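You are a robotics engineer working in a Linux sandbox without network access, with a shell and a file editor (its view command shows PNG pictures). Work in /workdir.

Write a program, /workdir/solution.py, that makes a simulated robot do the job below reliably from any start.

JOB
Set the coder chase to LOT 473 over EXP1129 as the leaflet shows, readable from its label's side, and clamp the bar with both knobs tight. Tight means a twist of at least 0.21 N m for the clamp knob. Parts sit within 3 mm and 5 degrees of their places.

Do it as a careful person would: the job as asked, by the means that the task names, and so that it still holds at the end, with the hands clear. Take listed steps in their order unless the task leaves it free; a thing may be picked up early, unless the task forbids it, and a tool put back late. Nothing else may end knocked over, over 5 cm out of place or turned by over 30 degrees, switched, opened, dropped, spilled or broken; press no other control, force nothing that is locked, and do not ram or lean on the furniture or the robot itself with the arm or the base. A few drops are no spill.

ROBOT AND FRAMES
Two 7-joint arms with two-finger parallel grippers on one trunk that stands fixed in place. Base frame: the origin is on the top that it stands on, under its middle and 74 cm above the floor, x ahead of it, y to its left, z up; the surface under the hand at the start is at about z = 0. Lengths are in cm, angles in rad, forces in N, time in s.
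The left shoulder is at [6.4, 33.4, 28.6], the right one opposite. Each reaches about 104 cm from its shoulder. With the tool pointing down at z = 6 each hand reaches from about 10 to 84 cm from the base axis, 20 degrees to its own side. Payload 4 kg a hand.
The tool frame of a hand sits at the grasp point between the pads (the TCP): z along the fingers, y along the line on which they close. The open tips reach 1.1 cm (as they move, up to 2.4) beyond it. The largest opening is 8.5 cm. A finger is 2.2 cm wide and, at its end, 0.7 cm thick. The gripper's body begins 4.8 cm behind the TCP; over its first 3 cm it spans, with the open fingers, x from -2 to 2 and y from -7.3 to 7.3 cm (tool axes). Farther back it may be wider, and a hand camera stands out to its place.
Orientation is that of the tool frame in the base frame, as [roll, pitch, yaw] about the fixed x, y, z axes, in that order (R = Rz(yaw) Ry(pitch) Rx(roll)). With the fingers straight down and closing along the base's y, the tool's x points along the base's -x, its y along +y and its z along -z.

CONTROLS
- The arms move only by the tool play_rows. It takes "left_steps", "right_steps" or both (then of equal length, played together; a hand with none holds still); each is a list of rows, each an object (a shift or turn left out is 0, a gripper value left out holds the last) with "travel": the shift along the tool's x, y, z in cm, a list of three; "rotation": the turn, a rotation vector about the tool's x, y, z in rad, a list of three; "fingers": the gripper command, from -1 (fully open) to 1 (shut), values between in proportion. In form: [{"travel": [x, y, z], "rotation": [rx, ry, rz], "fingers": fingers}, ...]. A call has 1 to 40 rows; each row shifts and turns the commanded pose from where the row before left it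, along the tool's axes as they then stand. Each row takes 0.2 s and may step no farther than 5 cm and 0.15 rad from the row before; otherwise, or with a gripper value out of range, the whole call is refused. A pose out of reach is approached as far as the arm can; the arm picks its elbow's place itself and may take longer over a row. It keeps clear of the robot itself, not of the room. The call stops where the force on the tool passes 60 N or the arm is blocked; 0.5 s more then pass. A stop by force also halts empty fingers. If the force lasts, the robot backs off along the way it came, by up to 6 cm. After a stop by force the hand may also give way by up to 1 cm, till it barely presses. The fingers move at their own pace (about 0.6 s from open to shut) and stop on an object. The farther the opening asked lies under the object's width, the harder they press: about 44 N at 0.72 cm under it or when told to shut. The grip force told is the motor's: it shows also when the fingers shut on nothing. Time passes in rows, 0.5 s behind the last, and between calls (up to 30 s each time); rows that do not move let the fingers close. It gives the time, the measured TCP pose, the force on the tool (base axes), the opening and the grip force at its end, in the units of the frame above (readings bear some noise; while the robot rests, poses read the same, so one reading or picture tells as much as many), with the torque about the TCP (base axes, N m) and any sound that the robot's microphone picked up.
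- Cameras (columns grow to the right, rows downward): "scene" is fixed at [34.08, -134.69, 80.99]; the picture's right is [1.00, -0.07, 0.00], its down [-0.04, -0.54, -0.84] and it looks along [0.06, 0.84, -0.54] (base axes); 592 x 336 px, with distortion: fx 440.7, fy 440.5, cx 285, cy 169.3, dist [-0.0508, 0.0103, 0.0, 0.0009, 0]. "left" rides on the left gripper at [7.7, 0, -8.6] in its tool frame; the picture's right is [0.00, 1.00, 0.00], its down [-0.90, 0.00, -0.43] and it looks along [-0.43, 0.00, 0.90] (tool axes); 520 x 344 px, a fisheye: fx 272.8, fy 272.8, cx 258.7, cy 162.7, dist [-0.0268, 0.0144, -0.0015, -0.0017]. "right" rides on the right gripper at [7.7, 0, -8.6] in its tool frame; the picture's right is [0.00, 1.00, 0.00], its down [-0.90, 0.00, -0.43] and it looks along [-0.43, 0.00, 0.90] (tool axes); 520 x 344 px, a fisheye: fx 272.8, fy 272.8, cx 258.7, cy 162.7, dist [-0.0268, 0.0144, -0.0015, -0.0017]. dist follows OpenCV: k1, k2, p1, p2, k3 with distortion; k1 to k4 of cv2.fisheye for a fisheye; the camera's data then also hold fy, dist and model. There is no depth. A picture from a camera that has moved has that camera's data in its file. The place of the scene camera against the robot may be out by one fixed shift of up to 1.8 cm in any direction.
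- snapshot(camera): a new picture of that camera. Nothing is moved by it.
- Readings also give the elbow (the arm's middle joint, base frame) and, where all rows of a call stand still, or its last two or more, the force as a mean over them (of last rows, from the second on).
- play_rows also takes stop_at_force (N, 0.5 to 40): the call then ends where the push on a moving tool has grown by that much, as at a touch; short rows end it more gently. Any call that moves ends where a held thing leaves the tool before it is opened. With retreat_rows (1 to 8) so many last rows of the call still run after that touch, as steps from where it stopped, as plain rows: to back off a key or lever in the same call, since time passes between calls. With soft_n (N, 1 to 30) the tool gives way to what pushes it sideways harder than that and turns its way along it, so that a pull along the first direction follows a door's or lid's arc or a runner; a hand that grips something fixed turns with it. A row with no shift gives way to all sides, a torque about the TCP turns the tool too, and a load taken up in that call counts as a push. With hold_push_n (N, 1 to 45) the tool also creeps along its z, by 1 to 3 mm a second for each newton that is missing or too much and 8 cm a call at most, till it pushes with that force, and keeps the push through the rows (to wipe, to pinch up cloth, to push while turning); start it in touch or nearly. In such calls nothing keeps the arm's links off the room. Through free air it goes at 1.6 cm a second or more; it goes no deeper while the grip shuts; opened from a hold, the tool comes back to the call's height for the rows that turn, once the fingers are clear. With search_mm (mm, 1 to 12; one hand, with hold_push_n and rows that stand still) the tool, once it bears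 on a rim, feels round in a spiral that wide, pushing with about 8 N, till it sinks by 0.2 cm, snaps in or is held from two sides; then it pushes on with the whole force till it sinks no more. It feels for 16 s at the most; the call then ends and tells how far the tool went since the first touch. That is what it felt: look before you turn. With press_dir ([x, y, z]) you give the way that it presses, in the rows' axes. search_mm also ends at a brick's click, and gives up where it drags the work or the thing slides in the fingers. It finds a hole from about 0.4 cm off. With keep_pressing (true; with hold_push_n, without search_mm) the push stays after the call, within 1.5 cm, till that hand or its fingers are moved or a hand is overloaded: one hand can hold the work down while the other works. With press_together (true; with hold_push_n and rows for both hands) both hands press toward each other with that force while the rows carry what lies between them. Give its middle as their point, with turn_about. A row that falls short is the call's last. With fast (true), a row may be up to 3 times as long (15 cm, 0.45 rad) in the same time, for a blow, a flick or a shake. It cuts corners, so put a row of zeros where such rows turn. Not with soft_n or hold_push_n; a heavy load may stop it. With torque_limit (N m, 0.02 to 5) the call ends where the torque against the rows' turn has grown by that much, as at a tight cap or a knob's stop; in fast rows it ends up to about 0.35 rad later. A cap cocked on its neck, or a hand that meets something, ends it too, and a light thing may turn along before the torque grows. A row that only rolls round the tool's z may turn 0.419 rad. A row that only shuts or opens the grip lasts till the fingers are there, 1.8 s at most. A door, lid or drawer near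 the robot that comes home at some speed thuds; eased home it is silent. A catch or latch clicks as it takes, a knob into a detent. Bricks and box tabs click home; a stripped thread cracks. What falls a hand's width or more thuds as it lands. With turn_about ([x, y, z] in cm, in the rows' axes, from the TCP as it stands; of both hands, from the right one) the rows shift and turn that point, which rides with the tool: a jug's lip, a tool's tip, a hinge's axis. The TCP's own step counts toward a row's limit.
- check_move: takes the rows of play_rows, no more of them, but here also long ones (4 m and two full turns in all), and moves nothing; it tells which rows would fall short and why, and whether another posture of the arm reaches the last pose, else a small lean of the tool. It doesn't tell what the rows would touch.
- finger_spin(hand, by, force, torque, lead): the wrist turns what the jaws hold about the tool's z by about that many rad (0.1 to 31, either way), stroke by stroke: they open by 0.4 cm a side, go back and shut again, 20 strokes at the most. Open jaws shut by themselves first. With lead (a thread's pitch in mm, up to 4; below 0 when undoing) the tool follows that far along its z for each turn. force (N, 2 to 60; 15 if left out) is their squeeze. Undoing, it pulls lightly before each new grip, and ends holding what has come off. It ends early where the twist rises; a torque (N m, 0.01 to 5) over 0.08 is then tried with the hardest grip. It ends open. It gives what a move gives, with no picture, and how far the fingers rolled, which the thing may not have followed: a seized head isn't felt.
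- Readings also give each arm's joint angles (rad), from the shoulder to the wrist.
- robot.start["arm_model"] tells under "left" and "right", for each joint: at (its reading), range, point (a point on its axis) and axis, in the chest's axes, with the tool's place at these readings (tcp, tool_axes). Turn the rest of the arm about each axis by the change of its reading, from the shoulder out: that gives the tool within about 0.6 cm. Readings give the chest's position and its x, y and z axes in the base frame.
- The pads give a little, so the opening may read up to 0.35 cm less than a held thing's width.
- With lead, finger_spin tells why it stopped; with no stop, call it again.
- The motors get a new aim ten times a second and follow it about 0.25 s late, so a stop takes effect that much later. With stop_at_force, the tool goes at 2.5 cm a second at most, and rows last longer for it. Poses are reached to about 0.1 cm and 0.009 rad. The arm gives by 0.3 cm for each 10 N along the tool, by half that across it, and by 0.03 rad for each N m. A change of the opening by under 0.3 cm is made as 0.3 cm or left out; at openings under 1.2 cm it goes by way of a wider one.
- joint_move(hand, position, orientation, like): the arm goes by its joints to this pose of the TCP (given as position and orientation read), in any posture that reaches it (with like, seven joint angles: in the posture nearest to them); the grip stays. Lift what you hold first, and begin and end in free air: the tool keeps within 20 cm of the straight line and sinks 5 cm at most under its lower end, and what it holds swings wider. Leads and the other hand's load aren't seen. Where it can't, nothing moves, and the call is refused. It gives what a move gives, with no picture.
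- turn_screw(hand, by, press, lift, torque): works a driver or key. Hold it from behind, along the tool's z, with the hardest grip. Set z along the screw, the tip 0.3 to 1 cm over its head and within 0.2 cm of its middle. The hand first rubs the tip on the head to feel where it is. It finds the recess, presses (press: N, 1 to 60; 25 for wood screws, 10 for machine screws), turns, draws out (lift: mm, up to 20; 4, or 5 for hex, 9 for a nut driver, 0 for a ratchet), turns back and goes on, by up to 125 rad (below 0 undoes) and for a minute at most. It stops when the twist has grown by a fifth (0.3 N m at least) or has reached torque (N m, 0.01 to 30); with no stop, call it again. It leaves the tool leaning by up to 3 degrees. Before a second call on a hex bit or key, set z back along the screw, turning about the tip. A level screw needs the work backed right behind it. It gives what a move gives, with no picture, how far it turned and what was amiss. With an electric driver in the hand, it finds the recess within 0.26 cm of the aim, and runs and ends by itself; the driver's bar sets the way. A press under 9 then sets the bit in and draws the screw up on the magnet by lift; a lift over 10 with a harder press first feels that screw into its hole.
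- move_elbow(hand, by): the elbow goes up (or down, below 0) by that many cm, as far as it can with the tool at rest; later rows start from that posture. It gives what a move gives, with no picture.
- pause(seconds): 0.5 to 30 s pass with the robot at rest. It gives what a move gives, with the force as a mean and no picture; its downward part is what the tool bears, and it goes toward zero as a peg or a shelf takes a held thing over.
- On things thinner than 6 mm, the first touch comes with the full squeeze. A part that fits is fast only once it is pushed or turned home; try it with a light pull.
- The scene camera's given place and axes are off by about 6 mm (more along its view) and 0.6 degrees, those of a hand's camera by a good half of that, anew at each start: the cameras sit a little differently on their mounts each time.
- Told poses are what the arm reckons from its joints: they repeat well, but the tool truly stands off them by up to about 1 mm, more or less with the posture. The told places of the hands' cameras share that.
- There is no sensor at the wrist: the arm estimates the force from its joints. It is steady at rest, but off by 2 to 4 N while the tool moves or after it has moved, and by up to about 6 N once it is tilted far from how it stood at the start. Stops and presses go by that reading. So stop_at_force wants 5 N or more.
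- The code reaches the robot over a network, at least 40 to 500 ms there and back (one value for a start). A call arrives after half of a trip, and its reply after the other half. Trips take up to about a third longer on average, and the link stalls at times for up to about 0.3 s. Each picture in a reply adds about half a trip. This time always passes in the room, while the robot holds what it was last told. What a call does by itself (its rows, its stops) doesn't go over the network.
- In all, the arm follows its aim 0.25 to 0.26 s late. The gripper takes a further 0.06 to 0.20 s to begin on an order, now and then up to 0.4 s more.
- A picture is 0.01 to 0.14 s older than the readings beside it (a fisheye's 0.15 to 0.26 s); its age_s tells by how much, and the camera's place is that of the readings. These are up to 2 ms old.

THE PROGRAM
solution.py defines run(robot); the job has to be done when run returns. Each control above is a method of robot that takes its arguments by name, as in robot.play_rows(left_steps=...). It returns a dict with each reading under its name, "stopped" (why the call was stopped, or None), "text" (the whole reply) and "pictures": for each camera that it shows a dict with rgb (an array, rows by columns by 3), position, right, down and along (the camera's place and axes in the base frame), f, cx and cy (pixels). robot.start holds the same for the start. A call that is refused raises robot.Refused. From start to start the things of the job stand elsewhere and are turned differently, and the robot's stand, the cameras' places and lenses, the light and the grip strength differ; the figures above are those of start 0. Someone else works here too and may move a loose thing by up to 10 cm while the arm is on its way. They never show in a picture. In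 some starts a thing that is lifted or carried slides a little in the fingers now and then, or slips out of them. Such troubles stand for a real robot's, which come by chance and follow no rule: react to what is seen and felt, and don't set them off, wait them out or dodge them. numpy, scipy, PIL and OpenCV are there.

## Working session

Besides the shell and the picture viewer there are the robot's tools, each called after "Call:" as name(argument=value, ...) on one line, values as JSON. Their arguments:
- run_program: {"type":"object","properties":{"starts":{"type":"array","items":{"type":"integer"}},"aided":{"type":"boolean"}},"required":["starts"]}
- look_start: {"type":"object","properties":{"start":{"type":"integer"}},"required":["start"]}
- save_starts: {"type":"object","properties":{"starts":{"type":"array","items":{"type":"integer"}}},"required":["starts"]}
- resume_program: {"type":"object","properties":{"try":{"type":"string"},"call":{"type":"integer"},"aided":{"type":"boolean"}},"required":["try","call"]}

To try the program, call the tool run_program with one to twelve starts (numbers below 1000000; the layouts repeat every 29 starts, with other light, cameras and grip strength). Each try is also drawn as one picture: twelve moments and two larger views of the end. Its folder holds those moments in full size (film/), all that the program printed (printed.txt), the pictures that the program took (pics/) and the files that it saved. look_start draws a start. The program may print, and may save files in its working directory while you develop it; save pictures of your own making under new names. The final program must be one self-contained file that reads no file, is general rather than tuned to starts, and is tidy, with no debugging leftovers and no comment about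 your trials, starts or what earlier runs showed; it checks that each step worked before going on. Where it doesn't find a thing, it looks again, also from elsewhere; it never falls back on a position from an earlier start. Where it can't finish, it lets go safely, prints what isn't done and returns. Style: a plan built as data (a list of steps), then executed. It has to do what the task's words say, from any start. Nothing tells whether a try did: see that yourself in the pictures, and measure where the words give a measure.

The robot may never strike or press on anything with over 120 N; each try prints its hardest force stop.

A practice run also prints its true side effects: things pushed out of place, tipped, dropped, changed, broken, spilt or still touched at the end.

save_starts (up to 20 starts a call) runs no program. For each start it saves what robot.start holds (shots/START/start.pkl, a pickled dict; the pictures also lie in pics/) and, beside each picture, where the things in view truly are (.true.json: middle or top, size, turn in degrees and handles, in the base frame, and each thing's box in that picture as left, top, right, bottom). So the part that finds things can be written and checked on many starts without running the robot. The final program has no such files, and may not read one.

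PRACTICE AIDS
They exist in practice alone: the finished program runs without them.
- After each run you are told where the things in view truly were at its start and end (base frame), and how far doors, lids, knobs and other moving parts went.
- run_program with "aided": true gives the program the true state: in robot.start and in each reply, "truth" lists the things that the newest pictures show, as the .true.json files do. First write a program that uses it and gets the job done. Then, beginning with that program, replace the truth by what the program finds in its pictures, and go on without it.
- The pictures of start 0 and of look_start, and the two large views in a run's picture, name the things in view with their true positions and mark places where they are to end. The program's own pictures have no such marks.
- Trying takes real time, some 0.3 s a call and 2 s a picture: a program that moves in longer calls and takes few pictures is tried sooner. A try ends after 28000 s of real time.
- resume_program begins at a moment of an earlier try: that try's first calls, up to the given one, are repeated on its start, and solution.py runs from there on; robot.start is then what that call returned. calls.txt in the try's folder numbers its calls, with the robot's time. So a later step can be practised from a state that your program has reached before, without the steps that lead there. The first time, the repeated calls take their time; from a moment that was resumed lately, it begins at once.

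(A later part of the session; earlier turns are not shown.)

```bash
cd /workdir; ls -la . dev runs tmp | head -120
```

```text
.:
total 52
drwxr-xr-x  8 agent agent  4096 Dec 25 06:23 .
drwxr-xr-x 22 root  root   4096 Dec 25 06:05 ..
drwxr-xr-x  2 agent agent  4096 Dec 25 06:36 dev
drwxr-xr-x  2 agent agent  4096 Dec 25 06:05 pics
drwxr-xr-x  9 agent agent  4096 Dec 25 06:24 runs
drwxr-xr-x 34 agent agent  4096 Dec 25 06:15 shots
-rw-r--r--  1 agent agent 12458 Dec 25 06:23 solution.py
drwxr-xr-x  3 agent agent  4096 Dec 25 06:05 start0
drwxr-xr-x  2 agent agent  4096 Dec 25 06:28 tmp

dev:
total 72
drwxr-xr-x 2 agent agent  4096 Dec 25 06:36 .
drwxr-xr-x 8 agent agent  4096 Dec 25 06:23 ..
-rw-r--r-- 1 agent agent  2961 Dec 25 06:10 base.py
-rw-r--r-- 1 agent agent  1742 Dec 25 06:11 ex1.py
-rw-r--r-- 1 agent agent  2372 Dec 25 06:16 ex2.py
-rw-r--r-- 1 agent agent  1752 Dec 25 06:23 ex3.py
-rw-r--r-- 1 agent agent  2105 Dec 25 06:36 load.py
-rw-r--r-- 1 agent agent   428 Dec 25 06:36 p0_head.py
-rw-r--r-- 1 agent agent  3478 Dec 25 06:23 p1_geom.py
-rw-r--r-- 1 agent agent  6842 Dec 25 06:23 p2_arm.py
-rw-r--r-- 1 agent agent 10539 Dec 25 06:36 p3_picture.py
-rw-r--r-- 1 agent agent  3593 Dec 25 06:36 p4_room.py
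-rw-r--r-- 1 agent agent 11911 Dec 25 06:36 p5_parts.py

runs:
total 36
drwxr-xr-x 9 agent agent 4096 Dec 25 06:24 .
drwxr-xr-x 8 agent agent 4096 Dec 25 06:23 ..
drwxr-xr-x 3 agent agent 4096 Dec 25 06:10 003_start18
drwxr-xr-x 4 agent agent 4096 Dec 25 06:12 004_start2
drwxr-xr-x 4 agent agent 4096 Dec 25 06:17 006_start2
drwxr-xr-x 4 agent agent 4096 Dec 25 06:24 007_start1
drwxr-xr-x 4 agent agent 4096 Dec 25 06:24 007_start14
drwxr-xr-x 4 agent agent 4096 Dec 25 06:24 007_start16
drwxr-xr-x 4 agent agent 4096 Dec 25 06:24 007_start17

tmp:
total 25292
drwxr-xr-x 2 agent agent    4096 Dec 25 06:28 .
drwxr-xr-x 8 agent agent    4096 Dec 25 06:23 ..
-rw-r--r-- 1 agent agent  783131 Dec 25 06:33 a.png
-rw-r--r-- 1 agent agent   36791 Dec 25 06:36 all.py
-rw-r--r-- 1 agent agent 3379734 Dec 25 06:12 b.png
-rw-r--r-- 1 agent agent    1272 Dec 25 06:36 m.py
-rw-r--r-- 1 agent agent 3435267 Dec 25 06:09 m0.png
-rw-r--r-- 1 agent agent 3672577 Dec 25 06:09 m12.png
-rw-r--r-- 1 agent agent 3436869 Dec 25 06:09 m18.png
-rw-r--r-- 1 agent agent 2783967 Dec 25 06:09 m24.png
-rw-r--r-- 1 agent agent 3110307 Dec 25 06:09 m6.png
-rw-r--r-- 1 agent agent   14274 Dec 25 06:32 rooms.pkl
-rw-r--r-- 1 agent agent 2111664 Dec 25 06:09 s0_left.png
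-rw-r--r-- 1 agent agent 1507128 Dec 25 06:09 s0_right.png
-rw-r--r-- 1 agent agent 1591667 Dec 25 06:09 s0_scene.png
```

```bash
cd /workdir/dev; cat p0_head.py p1_geom.py p2_arm.py
```

```text
"""Set the coder chase to LOT 473 over EXP1129 and clamp the bar with both knobs.

Lengths are in cm, angles in rad, forces in N.  The job is the list PLAN at the end of this file.
"""
import heapq
import itertools
import math
from dataclasses import dataclass, field

import cv2
import numpy as np
from scipy.ndimage import map_coordinates
from scipy.optimize import least_squares
from scipy.spatial.transform import Rotation

# ---------------------------------------------------------------- geometry

UP = np.array([0.0, 0.0, 1.0])


class Trouble(Exception):
    """A step did not work out."""


def wrap(angle):
    return (angle + math.pi) % (2 * math.pi) - math.pi


def turn(rotvec):
    return Rotation.from_rotvec(rotvec).as_matrix()


def turn_vector(matrix):
    return Rotation.from_matrix(matrix).as_rotvec()


def frame(position=(0, 0, 0), rotvec=(0, 0, 0)):
    """A 4 x 4 pose."""
    pose = np.eye(4)
    pose[:3, :3], pose[:3, 3] = turn(np.array(rotvec, float)), position
    return pose


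def flat(x, y, yaw, z=0.0):
    """The pose of something that stands level."""
    return frame((x, y, z), (0, 0, yaw))


def yaw_of(pose):
    return math.atan2(pose[1, 0], pose[0, 0])


def inverse(pose):
    return np.linalg.inv(pose)


def apply(pose, points):
    return np.asarray(points, float) @ pose[:3, :3].T + pose[:3, 3]


def shifted(pose, shift):
    """The pose moved along the base axes."""
    return frame(shift) @ pose


def raised(pose, height):
    return shifted(pose, (0, 0, height))


def apart(a, b):
    """Distance and angle between two poses."""
    return np.linalg.norm(a[:3, 3] - b[:3, 3]), np.linalg.norm(turn_vector(a[:3, :3].T @ b[:3, :3]))


def between(a, b, share):
    """The pose part of the straight way from a to b."""
    step = inverse(a) @ b
    return a @ frame(step[:3, 3] * share, turn_vector(step[:3, :3]) * share)


def pointing_down(x, y, z, yaw, lean=0.0):
    """A tool pose with the camera toward yaw, leaning about the line on which the fingers close."""
    return flat(x, y, yaw, z) @ frame(rotvec=(math.pi, 0, 0)) @ frame(rotvec=(0, lean, 0))


@dataclass
class Box:
    pose: np.ndarray
    half: np.ndarray

    def distance(self, points):
        beyond = np.abs((points - self.pose[:3, 3]) @ self.pose[:3, :3]) - self.half
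        return np.linalg.norm(np.maximum(beyond, 0), axis=-1) + np.minimum(beyond.max(axis=-1), 0)

    def hides(self, eye, points):
        """Whether the box lies between the eye and each point."""
        start = (eye - self.pose[:3, 3]) @ self.pose[:3, :3]
        way = (points - eye) @ self.pose[:3, :3]
        way = np.where(np.abs(way) < 1e-9, 1e-9, way)
        a, b = (-self.half - start) / way, (self.half - start) / way
        enter, leave = np.minimum(a, b).max(axis=-1), np.maximum(a, b).min(axis=-1)
        return (enter < leave) & (enter < 0.998) & (leave > 0)


def box(pose, low, high):
    """A box between two corners that are given in the axes of pose."""
    low, high = np.array(low, float), np.array(high, float)
    return Box(pose @ frame((low + high) / 2), (high - low) / 2)


@dataclass
class Rod:
    a: np.ndarray
    b: np.ndarray
    radius: float

    def distance(self, points):
        way = self.b - self.a
        share = np.clip((points - self.a) @ way / max(way @ way, 1e-9), 0, 1)
        return np.linalg.norm(points - self.a - share[..., None] * way, axis=-1) - self.radius

    def hides(self, eye, points):
        sight, way, gap = points - eye, self.b - self.a, eye - self.a
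        ss, sw, sg = (sight * sight).sum(-1), sight @ way, sight @ gap
        share = np.clip((ss * (way @ gap) - sw * sg) / np.maximum(ss * (way @ way) - sw * sw, 1e-9), 0, 1)
        along = np.clip((sw * share - sg) / ss, 0, 1)
        return self.distance(eye + along[..., None] * sight) < 0


def rod(a, b, radius):
    return Rod(np.array(a, float), np.array(b, float), radius)


# ---------------------------------------------------------------- the robot's body

FULL_OPENING = 8.5
MAST = [rod((0, 0, 9), (-16, 0, 74), 2.3), rod((-16, 0, 74), (-16, 0, 92), 3.0),
        rod((0, 0, 0), (0, 0, 4), 4.6), box(np.eye(4), (-11.5, -3.2, 8.5), (8.2, 3.2, 13))]
PALM = np.array([(0, 0, -9.5, 4.1), (0, 0, -13, 4.1), (0, 0, -17, 4.1), (0, 0, -21, 4.1), (0, 0, -26, 4.6),
                 (7.7, 0, -10.2, 2.4), (4.8, 0, -12, 1.6), (-4.4, 0, -11.5, 2.3),
                 (5.6, -3, -17, 2.3), (5.6, 0, -17, 2.3), (5.6, 3, -17, 2.3)])


def tip_reach(opening):
    """How far the finger tips stand beyond the TCP: they swing forward as they close."""
    return math.sqrt(5.712 ** 2 - (min(opening, FULL_OPENING) / 2 - 0.49) ** 2) - 3.24


def hand_balls(opening):
    """Balls (x, y, z, radius) in the tool's axes that cover the hand."""
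    tip, half, balls = tip_reach(opening), opening / 2, []
    for side in (-1, 1):
        balls += [(x, side * (half + 0.35), tip - back, 0.4) for x in (-0.75, 0, 0.75) for back in (0.4, 1.1)]
        balls += [(x, side * (half + 0.6), tip - 2.3, 0.8) for x in (-0.45, 0.45)]
        balls += [(0, side * (half + 1.2), tip - 4.6, 1.7), (0, side * (0.55 * half + 3.0), -5.5, 2.0)]
    return np.vstack([balls, PALM])


def finger_boxes(tool, opening):
    """What the fingers and their links cover in the hand's own pictures."""
    tip, half, boxes = tip_reach(opening), opening / 2, [box(tool, (-2.2, -4.5, -9), (2.2, 4.5, -4.6))]
    for side in (-1, 1):
        for width, inner, outer, near, far in ((1.2, -0.05, 0.9, 0.1, -1.5), (1.2, -0.05, 1.5, -1.5, -3.9),
                                               (2.0, -0.2, 3.6, -3.4, -9)):
            low, high = sorted((side * (half + inner), side * (half + outer)))
            boxes.append(box(tool, (-width, low, tip + far), (width, high, tip + near)))
    return boxes


class Arm:
    """The links of one arm, for postures with the elbow straight above the line from shoulder to wrist."""

    def __init__(self, name, start):
        model = start["arm_model"][name]
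        points, axes = np.array(model["point"]), np.array(model["axis"])
        tcp = np.array(model["tcp"])
        for j, angle in enumerate(model["at"]):
            back = turn(-axes[j] / np.linalg.norm(axes[j]) * angle)
            points[j + 1:] = (points[j + 1:] - points[j]) @ back.T + points[j]
            axes[j + 1:] = axes[j + 1:] @ back.T
            tcp = back @ (tcp - points[j]) + points[j]
        self.name = name
        self.signs = np.sign(axes.sum(axis=1))
        self.limits = np.array(model["range"])
        self.shoulder = np.array([*points[0, :2], points[1, 2]]) + start["chest position"]
        self.upper, self.fore = points[3, 2] - points[1, 2], points[5, 2] - points[3, 2]
        self.hand = tcp[2] - points[5, 2]

    def posture(self, tools):
        """Joint angles, elbows, wrists and the room left to the joints' ends, for an array of tool poses."""
        wrists = tools[:, :3, 3] - self.hand * tools[:, :3, 2]
        way = wrists - self.shoulder
        length, out = np.linalg.norm(way, axis=1), np.hypot(way[:, 0], way[:, 1])
        bend = (length ** 2 - self.upper ** 2 - self.fore ** 2) / (2 * self.upper * self.fore)
        q = np.zeros((len(tools), 7))
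        q[:, 0], q[:, 3] = np.arctan2(way[:, 1], way[:, 0]), np.arccos(np.clip(bend, -1, 1))
        q[:, 1] = np.arctan2(out, way[:, 2]) - np.arctan2(self.fore * np.sin(q[:, 3]),
                                                          self.upper + self.fore * np.cos(q[:, 3]))
        forearm = Rotation.from_euler("ZY", np.c_[q[:, 0], q[:, 1] + q[:, 3]]).as_matrix()
        rest = forearm.transpose(0, 2, 1) @ tools[:, :3, :3] * (-1, -1, 1)
        side = np.where(rest[:, 0, 2] < 0, -1, 1)
        q[:, 4] = np.arctan2(side * rest[:, 1, 2], side * rest[:, 0, 2])
        q[:, 5] = side * np.arccos(np.clip(rest[:, 2, 2], -1, 1))
        q[:, 6] = np.arctan2(side * rest[:, 2, 1], -side * rest[:, 2, 0])
        elbows = self.shoulder + self.upper * np.c_[np.sin(q[:, 1]) * np.cos(q[:, 0]),
                                                    np.sin(q[:, 1]) * np.sin(q[:, 0]), np.cos(q[:, 1])]
        q *= self.signs
        room = np.minimum(q - self.limits[:, 0], self.limits[:, 1] - q) - (0.2, 0.1, 0, 0.015, 0.1, 0.08, 0.1)
        room[:, 3] = np.minimum(room[:, 3], q[:, 3] - 0.25)
        return q, elbows, wrists, room.min(axis=1)

    def link_balls(self, elbows, wrists):
        """Centres and radii of the balls that cover the upper arm and the forearm."""
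        shares = np.linspace(0, 1, 7)[None, :, None]
        upper = self.shoulder + (elbows[:, None] - self.shoulder) * shares[:, 2:]
        fore = elbows[:, None] + (wrists - elbows)[:, None] * shares[:, 1:]
        return np.concatenate([upper, fore], axis=1), np.array([6, 6, 6, 6.5, 7, 6, 5.5, 5, 5, 5, 5.5])

    def column(self):
        return rod((*self.shoulder[:2], 0), self.shoulder - 12 * UP, 4.8)

    def solids(self, tool, elbow):
        """The arm as it stands in the way of the other one, or of a camera."""
        wrist = tool[:3, 3] - self.hand * tool[:3, 2]
        return [self.column(), rod(self.shoulder - 10 * UP, self.shoulder, 6.0), rod(self.shoulder, elbow, 6.0),
                rod(elbow, wrist, 5.5), rod(wrist, apply(tool, (0, 0, -10)), 5.0)]

    def polar(self, tool):
        """A tool pose as the wrist's bearing, distance and height, the hand's spin and its tilt."""
        way = tool[:3, 3] - self.hand * tool[:3, 2] - self.shoulder
        bearing = math.atan2(way[1], way[0])
        axes = turn(-bearing * UP) @ tool[:3, :3]
        pivot = np.cross(-UP, axes[:, 2])
        tilt = pivot * math.acos(np.clip(-axes[2, 2], -1, 1)) / max(np.linalg.norm(pivot), 1e-9)
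        return np.array([bearing, math.hypot(*way[:2]), way[2], yaw_of(turn(-tilt) @ axes), *tilt[:2]])

    def from_polar(self, values):
        """The tool poses for an array of polar values."""
        bearing, out, height, spin = values[:, :4].T
        zero = np.zeros(len(values))
        axes = (Rotation.from_rotvec(np.c_[zero, zero, bearing]) * Rotation.from_rotvec(np.c_[values[:, 4:], zero])
                * Rotation.from_rotvec(np.c_[zero, zero, spin])).as_matrix() * (1, -1, -1)
        tools = np.tile(np.eye(4), (len(values), 1, 1))
        tools[:, :3, :3] = axes
        tools[:, :3, 3] = (self.shoulder + np.c_[out * np.cos(bearing), out * np.sin(bearing), height]
                           + self.hand * axes[:, :, 2])
        return tools

    def sweep(self, a, b):
        """Tool poses, close together, on the way round the shoulder between two polar values."""
        steps = np.abs(b - a) * (max(a[1], b[1]) + 8, 1, 1, 12, 30, 30)
        count = int(np.linalg.norm(steps) / 2.0) + 2
        return self.from_polar(np.linspace(a, b, count))
```

```bash
cd /workdir/dev; cat p3_picture.py p4_room.py
```

```text
# ---------------------------------------------------------------- pictures


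class Picture:
    """A picture with its camera, and the solids that are known to stand in its view."""

    def __init__(self, data, blockers, tint=None):
        axes = np.array([data["right"], data["down"], data["along"]], float).T
        self.told = frame(data["position"], Rotation.from_matrix(axes).as_rotvec())
        self.pose = self.told
        self.focal, self.centre = np.array([data["f"], data["fy"]]), np.array([data["cx"], data["cy"]])
        self.lens, self.fisheye = np.array(data["dist"], float), data["model"] == "fisheye"
        self.blockers = list(blockers)
        self.rgb = data["rgb"].astype(np.float32)
        logs = np.log(cv2.GaussianBlur(self.rgb, (0, 0), 0.7) + 6)
        blue, light = logs[..., 2] - logs[..., 0], logs[..., 1]
        self.tint = self.bench_tint(blue, light) if tint is None else tint
        bench = (np.abs(blue - self.tint) < 0.07) & (light > 3.9)
        self.level = np.median(light[bench]) if bench.mean() > 0.02 else np.percentile(light, 65)
        # Both are zero on the bench's blue top, whatever the light and the camera's colour cast.
        self.blue, self.light = blue - self.tint, light - self.level

    @staticmethod
    def bench_tint(blue, light):
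        values = blue[(light > 3.9) & (blue < 1.0)]
        tint = np.percentile(values, 90)
        for _ in range(5):
            tint = np.median(values[np.abs(values - tint) <= 0.1])
        return tint

    @property
    def eye(self):
        return self.pose[:3, 3]

    def project(self, points, pose=None):
        pose = self.pose if pose is None else pose
        local = (points - pose[:3, 3]) @ pose[:3, :3]
        side, k = np.hypot(local[..., 0], local[..., 1]) + 1e-9, self.lens
        if self.fisheye:
            angle = np.arctan2(side, local[..., 2])
            radius = angle * np.polyval([k[3], k[2], k[1], k[0], 1], np.minimum(angle, 1.3) ** 2)
        else:
            slope = side / np.maximum(local[..., 2], 1e-3)
            radius = slope * np.polyval([k[4], k[1], k[0], 1], np.minimum(slope, 1.5) ** 2)
        return self.centre + self.focal * local[..., :2] * (radius / side)[..., None]

    def inside(self, pixels, border=3):
        size = np.array(self.rgb.shape[1::-1])
        within = ((pixels > border) & (pixels < size - 1 - border)).all(axis=-1)
        return within & (np.linalg.norm(pixels - self.centre, axis=-1) < 1.05 * self.focal[0])

    def sees(self, points, also=()):
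        seen = self.inside(self.project(points))
        for solid in (*self.blockers, *also):
            seen[seen] = ~solid.hides(self.eye, points[seen])
        return seen

    def sample(self, image, pixels):
        grid = pixels.astype(np.float32).reshape(-1, pixels.shape[-2], 2)
        values = cv2.remap(image, grid, None, cv2.INTER_LINEAR, borderMode=cv2.BORDER_REPLICATE)
        return values.reshape(pixels.shape[:-1] + image.shape[2:])

    def at(self, image, points):
        return self.sample(image, self.project(points))

    def sharpness(self, points):
        """Pixels to the centimetre on a level face, along its most foreshortened way."""
        way = self.eye - points
        return self.focal[0] * way[..., 2] / (way * way).sum(axis=-1)


def lattice(xs, ys, z=0.0):
    """Points in rows of equal y."""
    x, y = np.meshgrid(xs, ys)
    return np.stack([x, y, np.full(x.shape, z, float)], axis=-1)


def span(half, step):
    count = round(half / step)
    return np.arange(-count, count + 1) * step


def blur(image, sigma):
    return cv2.GaussianBlur(np.asarray(image, np.float32), (0, 0), sigma)


def best_matches(layers, pattern, points, yaws, count=1, gap=6.0):
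    """Where a pattern, turned by any of the yaws, answers most to maps that lie over a lattice of points.

    pattern(x, y) gives one weight for each map.  The result is a list of (score, pose), best first.
    """
    step = points[0, 1, 0] - points[0, 0, 0]
    local = lattice(span(pattern.radius, step), span(pattern.radius, step))
    best, best_yaw = np.full(points.shape[:2], -np.inf), np.zeros(points.shape[:2])
    for yaw in yaws:
        x, y, _ = np.moveaxis(local @ turn(yaw * UP), -1, 0)
        weights = [np.asarray(w, np.float32) for w in pattern(x, y, yaw)]
        score = sum(cv2.filter2D(np.asarray(layer, np.float32), -1, w, borderType=cv2.BORDER_CONSTANT)
                    for layer, w in zip(layers, weights)) * step ** 2
        best_yaw[score > best] = yaw
        best = np.maximum(best, score)
    found = []
    for _ in range(count):
        index = np.unravel_index(best.argmax(), best.shape)
        found.append((best[index], flat(*points[index][:2], best_yaw[index])))
        best[np.linalg.norm(points - points[index], axis=-1) < gap] = -np.inf
    return found


def within(x, y, half_x, half_y, soft=0.25):
    """1 inside a rectangle about the origin, 0 outside, with a soft rim."""
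    return np.clip((half_x - np.abs(x)) / soft + 0.5, 0, 1) * np.clip((half_y - np.abs(y)) / soft + 0.5, 0, 1)


def mosaic(pictures, points, feature, also=()):
    """The mean of feature(picture) over the pictures that see each point, weighted by their sharpness."""
    total, weight = 0.0, 0.0
    for picture in pictures:
        share = picture.sees(points, also) * np.maximum(picture.sharpness(points), 0) ** 2
        total, weight = total + share * feature(picture), weight + share
    return total / (weight + 1.0), np.sqrt(weight)


@dataclass
class Outline:
    """Points on a thing's edges, each with the way along its edge and the way in which a picture's value rises."""
    channel: str
    points: np.ndarray
    along: np.ndarray
    rising: np.ndarray
    least: float
    rim: bool = False

    @staticmethod
    def of(channel, sides, step, least, sign=1, rim=False):
        """From sides (a, b) that go anticlockwise round an area; sign is 1 where the value is higher outside.

        Of a rim, only the sides count behind which the camera sees the bench.
        """
        points, along = [], []
        for a, b in np.array(sides, float):
            length = np.linalg.norm(b - a)
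            count = max(1, round(length / step))
            points += [a + (b - a) * (i + 0.5) / count for i in range(count)]
            along += [(b - a) / length] * count
        return Outline(channel, np.array(points), np.array(along), sign * np.cross(along, UP), least, rim)


def rectangle(x, y, z, half_x, half_y, trim=0.25):
    """Its four sides, without the corners."""
    corners = np.array([(x - half_x, y - half_y, z), (x + half_x, y - half_y, z),
                        (x + half_x, y + half_y, z), (x - half_x, y + half_y, z)])
    sides = []
    for a, b in zip(corners, np.roll(corners, -1, axis=0)):
        cut = trim * (b - a) / np.linalg.norm(b - a)
        sides.append((a + cut, b - cut))
    return sides


def circle(x, y, z, radius, count=16):
    corners = [(x + radius * math.cos(a), y + radius * math.sin(a), z) for a in np.linspace(0, 2 * math.pi, count + 1)]
    return list(zip(corners, corners[1:]))


@dataclass
class Sighting:
    """Where a picture shows the points of an outline; only the place across each edge counts."""
    picture: Picture
    points: np.ndarray
    pixels: np.ndarray
    across: np.ndarray
    sought: int

    def errors(self, pose, camera=None):
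        return ((self.picture.project(apply(pose, self.points), camera) - self.pixels) * self.across).sum(axis=1)


def sight(picture, pose, outline, reach, own=()):
    """Looks for each point of the outline up to reach from where it should show."""
    seen = picture.sees(apply(pose, outline.points), [Box(pose @ b.pose, b.half) for b in own])
    if outline.rim:
        seen &= ((apply(inverse(pose), picture.eye) - outline.points) * np.cross(outline.along, UP)).sum(axis=1) < 0
    points = outline.points[seen]
    if not len(points):
        return Sighting(picture, points, np.zeros((0, 2)), np.zeros((0, 2)), 0)
    pixels = picture.project(apply(pose, points))
    along, rising = (picture.project(apply(pose, points + 0.1 * way[seen])) - pixels
                     for way in (outline.along, outline.rising))
    along /= np.linalg.norm(along, axis=1, keepdims=True)
    across = along[:, ::-1] * (1, -1)
    scale = (across * rising).sum(axis=1)
    across *= np.sign(scale)[:, None]
    reaches = np.maximum(np.abs(scale) * 10 * reach, 1.5)[:, None]
    offsets = span(reaches.max() + 1.5, 0.25)
    line = pixels[:, None] + across[:, None] * offsets[:, None]
    image = getattr(picture, outline.channel)
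    profile = sum(picture.sample(image, line + along[:, None] * s) for s in (-1, 0, 1)) / 3
    slope = np.gradient(cv2.GaussianBlur(profile, (9, 1), 2.0), axis=1) * 4
    peak = (slope > np.roll(slope, 1, 1)) & (slope >= np.roll(slope, -1, 1)) & (np.abs(offsets) <= reaches)
    worth = np.where(peak & (slope > outline.least), slope * (1 - 0.6 * (offsets / reaches) ** 2), 0)
    rows = np.flatnonzero(worth.max(axis=1) > 0)
    columns = worth[rows].argmax(axis=1)
    before, top, after = (slope[rows, columns + k] for k in (-1, 0, 1))
    found = offsets[columns] + 0.125 * (before - after) / (before - 2 * top + after)
    return Sighting(picture, points[rows], pixels[rows] + across[rows] * found[:, None], across[rows], len(points))


def nudged(pose, values):
    return pose @ frame(values[:3], values[3:6])


def softened(errors, scale):
    """Errors that count less and less beyond the scale."""
    return np.sign(errors) * np.sqrt(np.log1p((errors / scale) ** 2))


def fit_outlines(pictures, pose, outlines, spread, reaches, own=()):
    """The pose at which the outlines best meet the pictures' edges, and the share of each outline that does.

    spread says how far the pose may be off along and about its own axes.
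    """
    spread, values = np.array(spread, float), np.zeros(6)
    for reach in reaches:
        groups = [[sight(p, nudged(pose, values * spread), outline, reach, own) for p in pictures]
                  for outline in outlines]

        def errors(v):
            moved = nudged(pose, v * spread)
            return np.concatenate([v] + [softened(s.errors(moved), max(4 * reach, 0.7)) for g in groups for s in g])
        values = least_squares(errors, values, max_nfev=15).x
    pose = nudged(pose, values * spread)
    met = [sum((np.abs(s.errors(pose)) < max(4 * reaches[-1], 1.0)).sum() for s in group)
           / max(sum(s.sought for s in group), 8) for group in groups]
    return pose, met


# ---------------------------------------------------------------- the bench and what stands on it for good

REACHED = lattice(np.arange(-25, 100, 0.5), np.arange(-95, 95, 0.5))
SHEET_WIDTH, SHEET_HEIGHT, SHEET_LEAN, WALL_BEHIND = 42.0, 31.3, math.radians(29), 19.0
TRAY_HALF, TRAY_TOP = (7.5, 5.3), 2.4


def sheet_of(leaflet):
    """The leaflet's sheet: x along its foot, y up its face."""
    return leaflet @ frame(rotvec=(math.pi / 2 - SHEET_LEAN, 0, 0))


def leaflet_solids(leaflet):
    """The sheet and its prop."""
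    half = SHEET_WIDTH / 2 + 0.4
    return [box(sheet_of(leaflet), (-half, -0.4, -1.5), (half, SHEET_HEIGHT, 0.4)),
            box(leaflet, (-half, 0, -1), (half, WALL_BEHIND, 0.5)), box(leaflet, (-half, 9, 0), (half, WALL_BEHIND, 14))]


def find_wall(pictures, leaflet):
    """The back of the bench, where its blue top ends behind the leaflet."""
    sides = [((55, 0, 0), (24, 0, 0)), ((-24, 0, 0), (-55, 0, 0))]
    wall, _ = fit_outlines(pictures, leaflet @ frame((0, WALL_BEHIND, 0)), [Outline.of("blue", sides, 2, 0.02, -1)],
                           (0, 3, 0, 0, 0, 0.1), (8, 4, 2))
    return wall


def find_leaflet(pictures):
    """The leaflet by its foot, a pale edge of its width on the blue top, and by the printed sheet above that."""
    def slope(picture, axis):
        paleness = np.clip(-picture.at(picture.blue, REACHED), 0.1, 0.3) * (picture.at(picture.light, REACHED) > -0.4)
        return np.gradient(blur(paleness, 1.2), axis=axis)

    def foot(x, y, yaw):
        along = 2 * within(x, y, SHEET_WIDTH / 2, 1.0) - within(x, y, SHEET_WIDTH / 2 + 8, 1.0)
        return -math.sin(yaw) * along, math.cos(yaw) * along
    foot.radius = SHEET_WIDTH / 2 + 9

    def printed(leaflet):
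        face = apply(sheet_of(leaflet), lattice(span(19.5, 0.75), np.arange(1.5, 27, 0.75)))
        paper, seen = mosaic(pictures, face, lambda p: p.at(p.blue, face) < -0.2)
        ink, _ = mosaic(pictures, face, lambda p: p.at(np.abs(p.light - blur(p.light, 3)), face) > 0.1)
        return paper[seen > 2].mean() * min(ink[seen > 2].mean() / 0.15, 1) if (seen > 2).mean() > 0.3 else 0

    lean, half = sheet_of(np.eye(4)), SHEET_WIDTH / 2
    outlines = []
    for side in (((-half, 0, 0), (half, 0, 0)), ((half, 1, 0), (half, 16, 0)), ((-half, 16, 0), (-half, 1, 0))):
        level = Outline.of("blue", [side], 1.5, 0.04)
        outlines.append(Outline("blue", *(apply(lean, v) for v in (level.points, level.along, level.rising)), 0.04))
    layers = [mosaic(pictures, REACHED, lambda p: slope(p, axis))[0] for axis in (1, 0)]
    best, leaflet = 0.0, None
    for _, pose in best_matches(layers, foot, REACHED, np.radians(np.arange(0, 360, 2)), count=12):
        if printed(pose) > 0.6:
            pose, met = fit_outlines(pictures, pose, outlines, (5, 2, 0, 0, 0, 0.1), (6, 3, 1.5))
            score = printed(pose) * met[0] * (met[1] + met[2]) / 2
            if score > best:
                best, leaflet = score, pose
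    return leaflet, best


def find_trays(pictures):
    """The wooden trays, which hold spare type that is to be left alone."""
    points = REACHED + TRAY_TOP * UP

    def wood(picture):
        return (picture.at(picture.blue, points) < -0.6) & (picture.at(picture.light, points) > -1.0)

    def board(x, y, yaw):
        return [2 * within(x, y, *TRAY_HALF) - within(x, y, TRAY_HALF[0] + 1.5, TRAY_HALF[1] + 1.5)]
    board.radius = 12

    found = best_matches([mosaic(pictures, points, wood)[0]], board, points, np.radians(np.arange(0, 180, 2)), 4, 12)
    return [pose for score, pose in found if score > 55]
```

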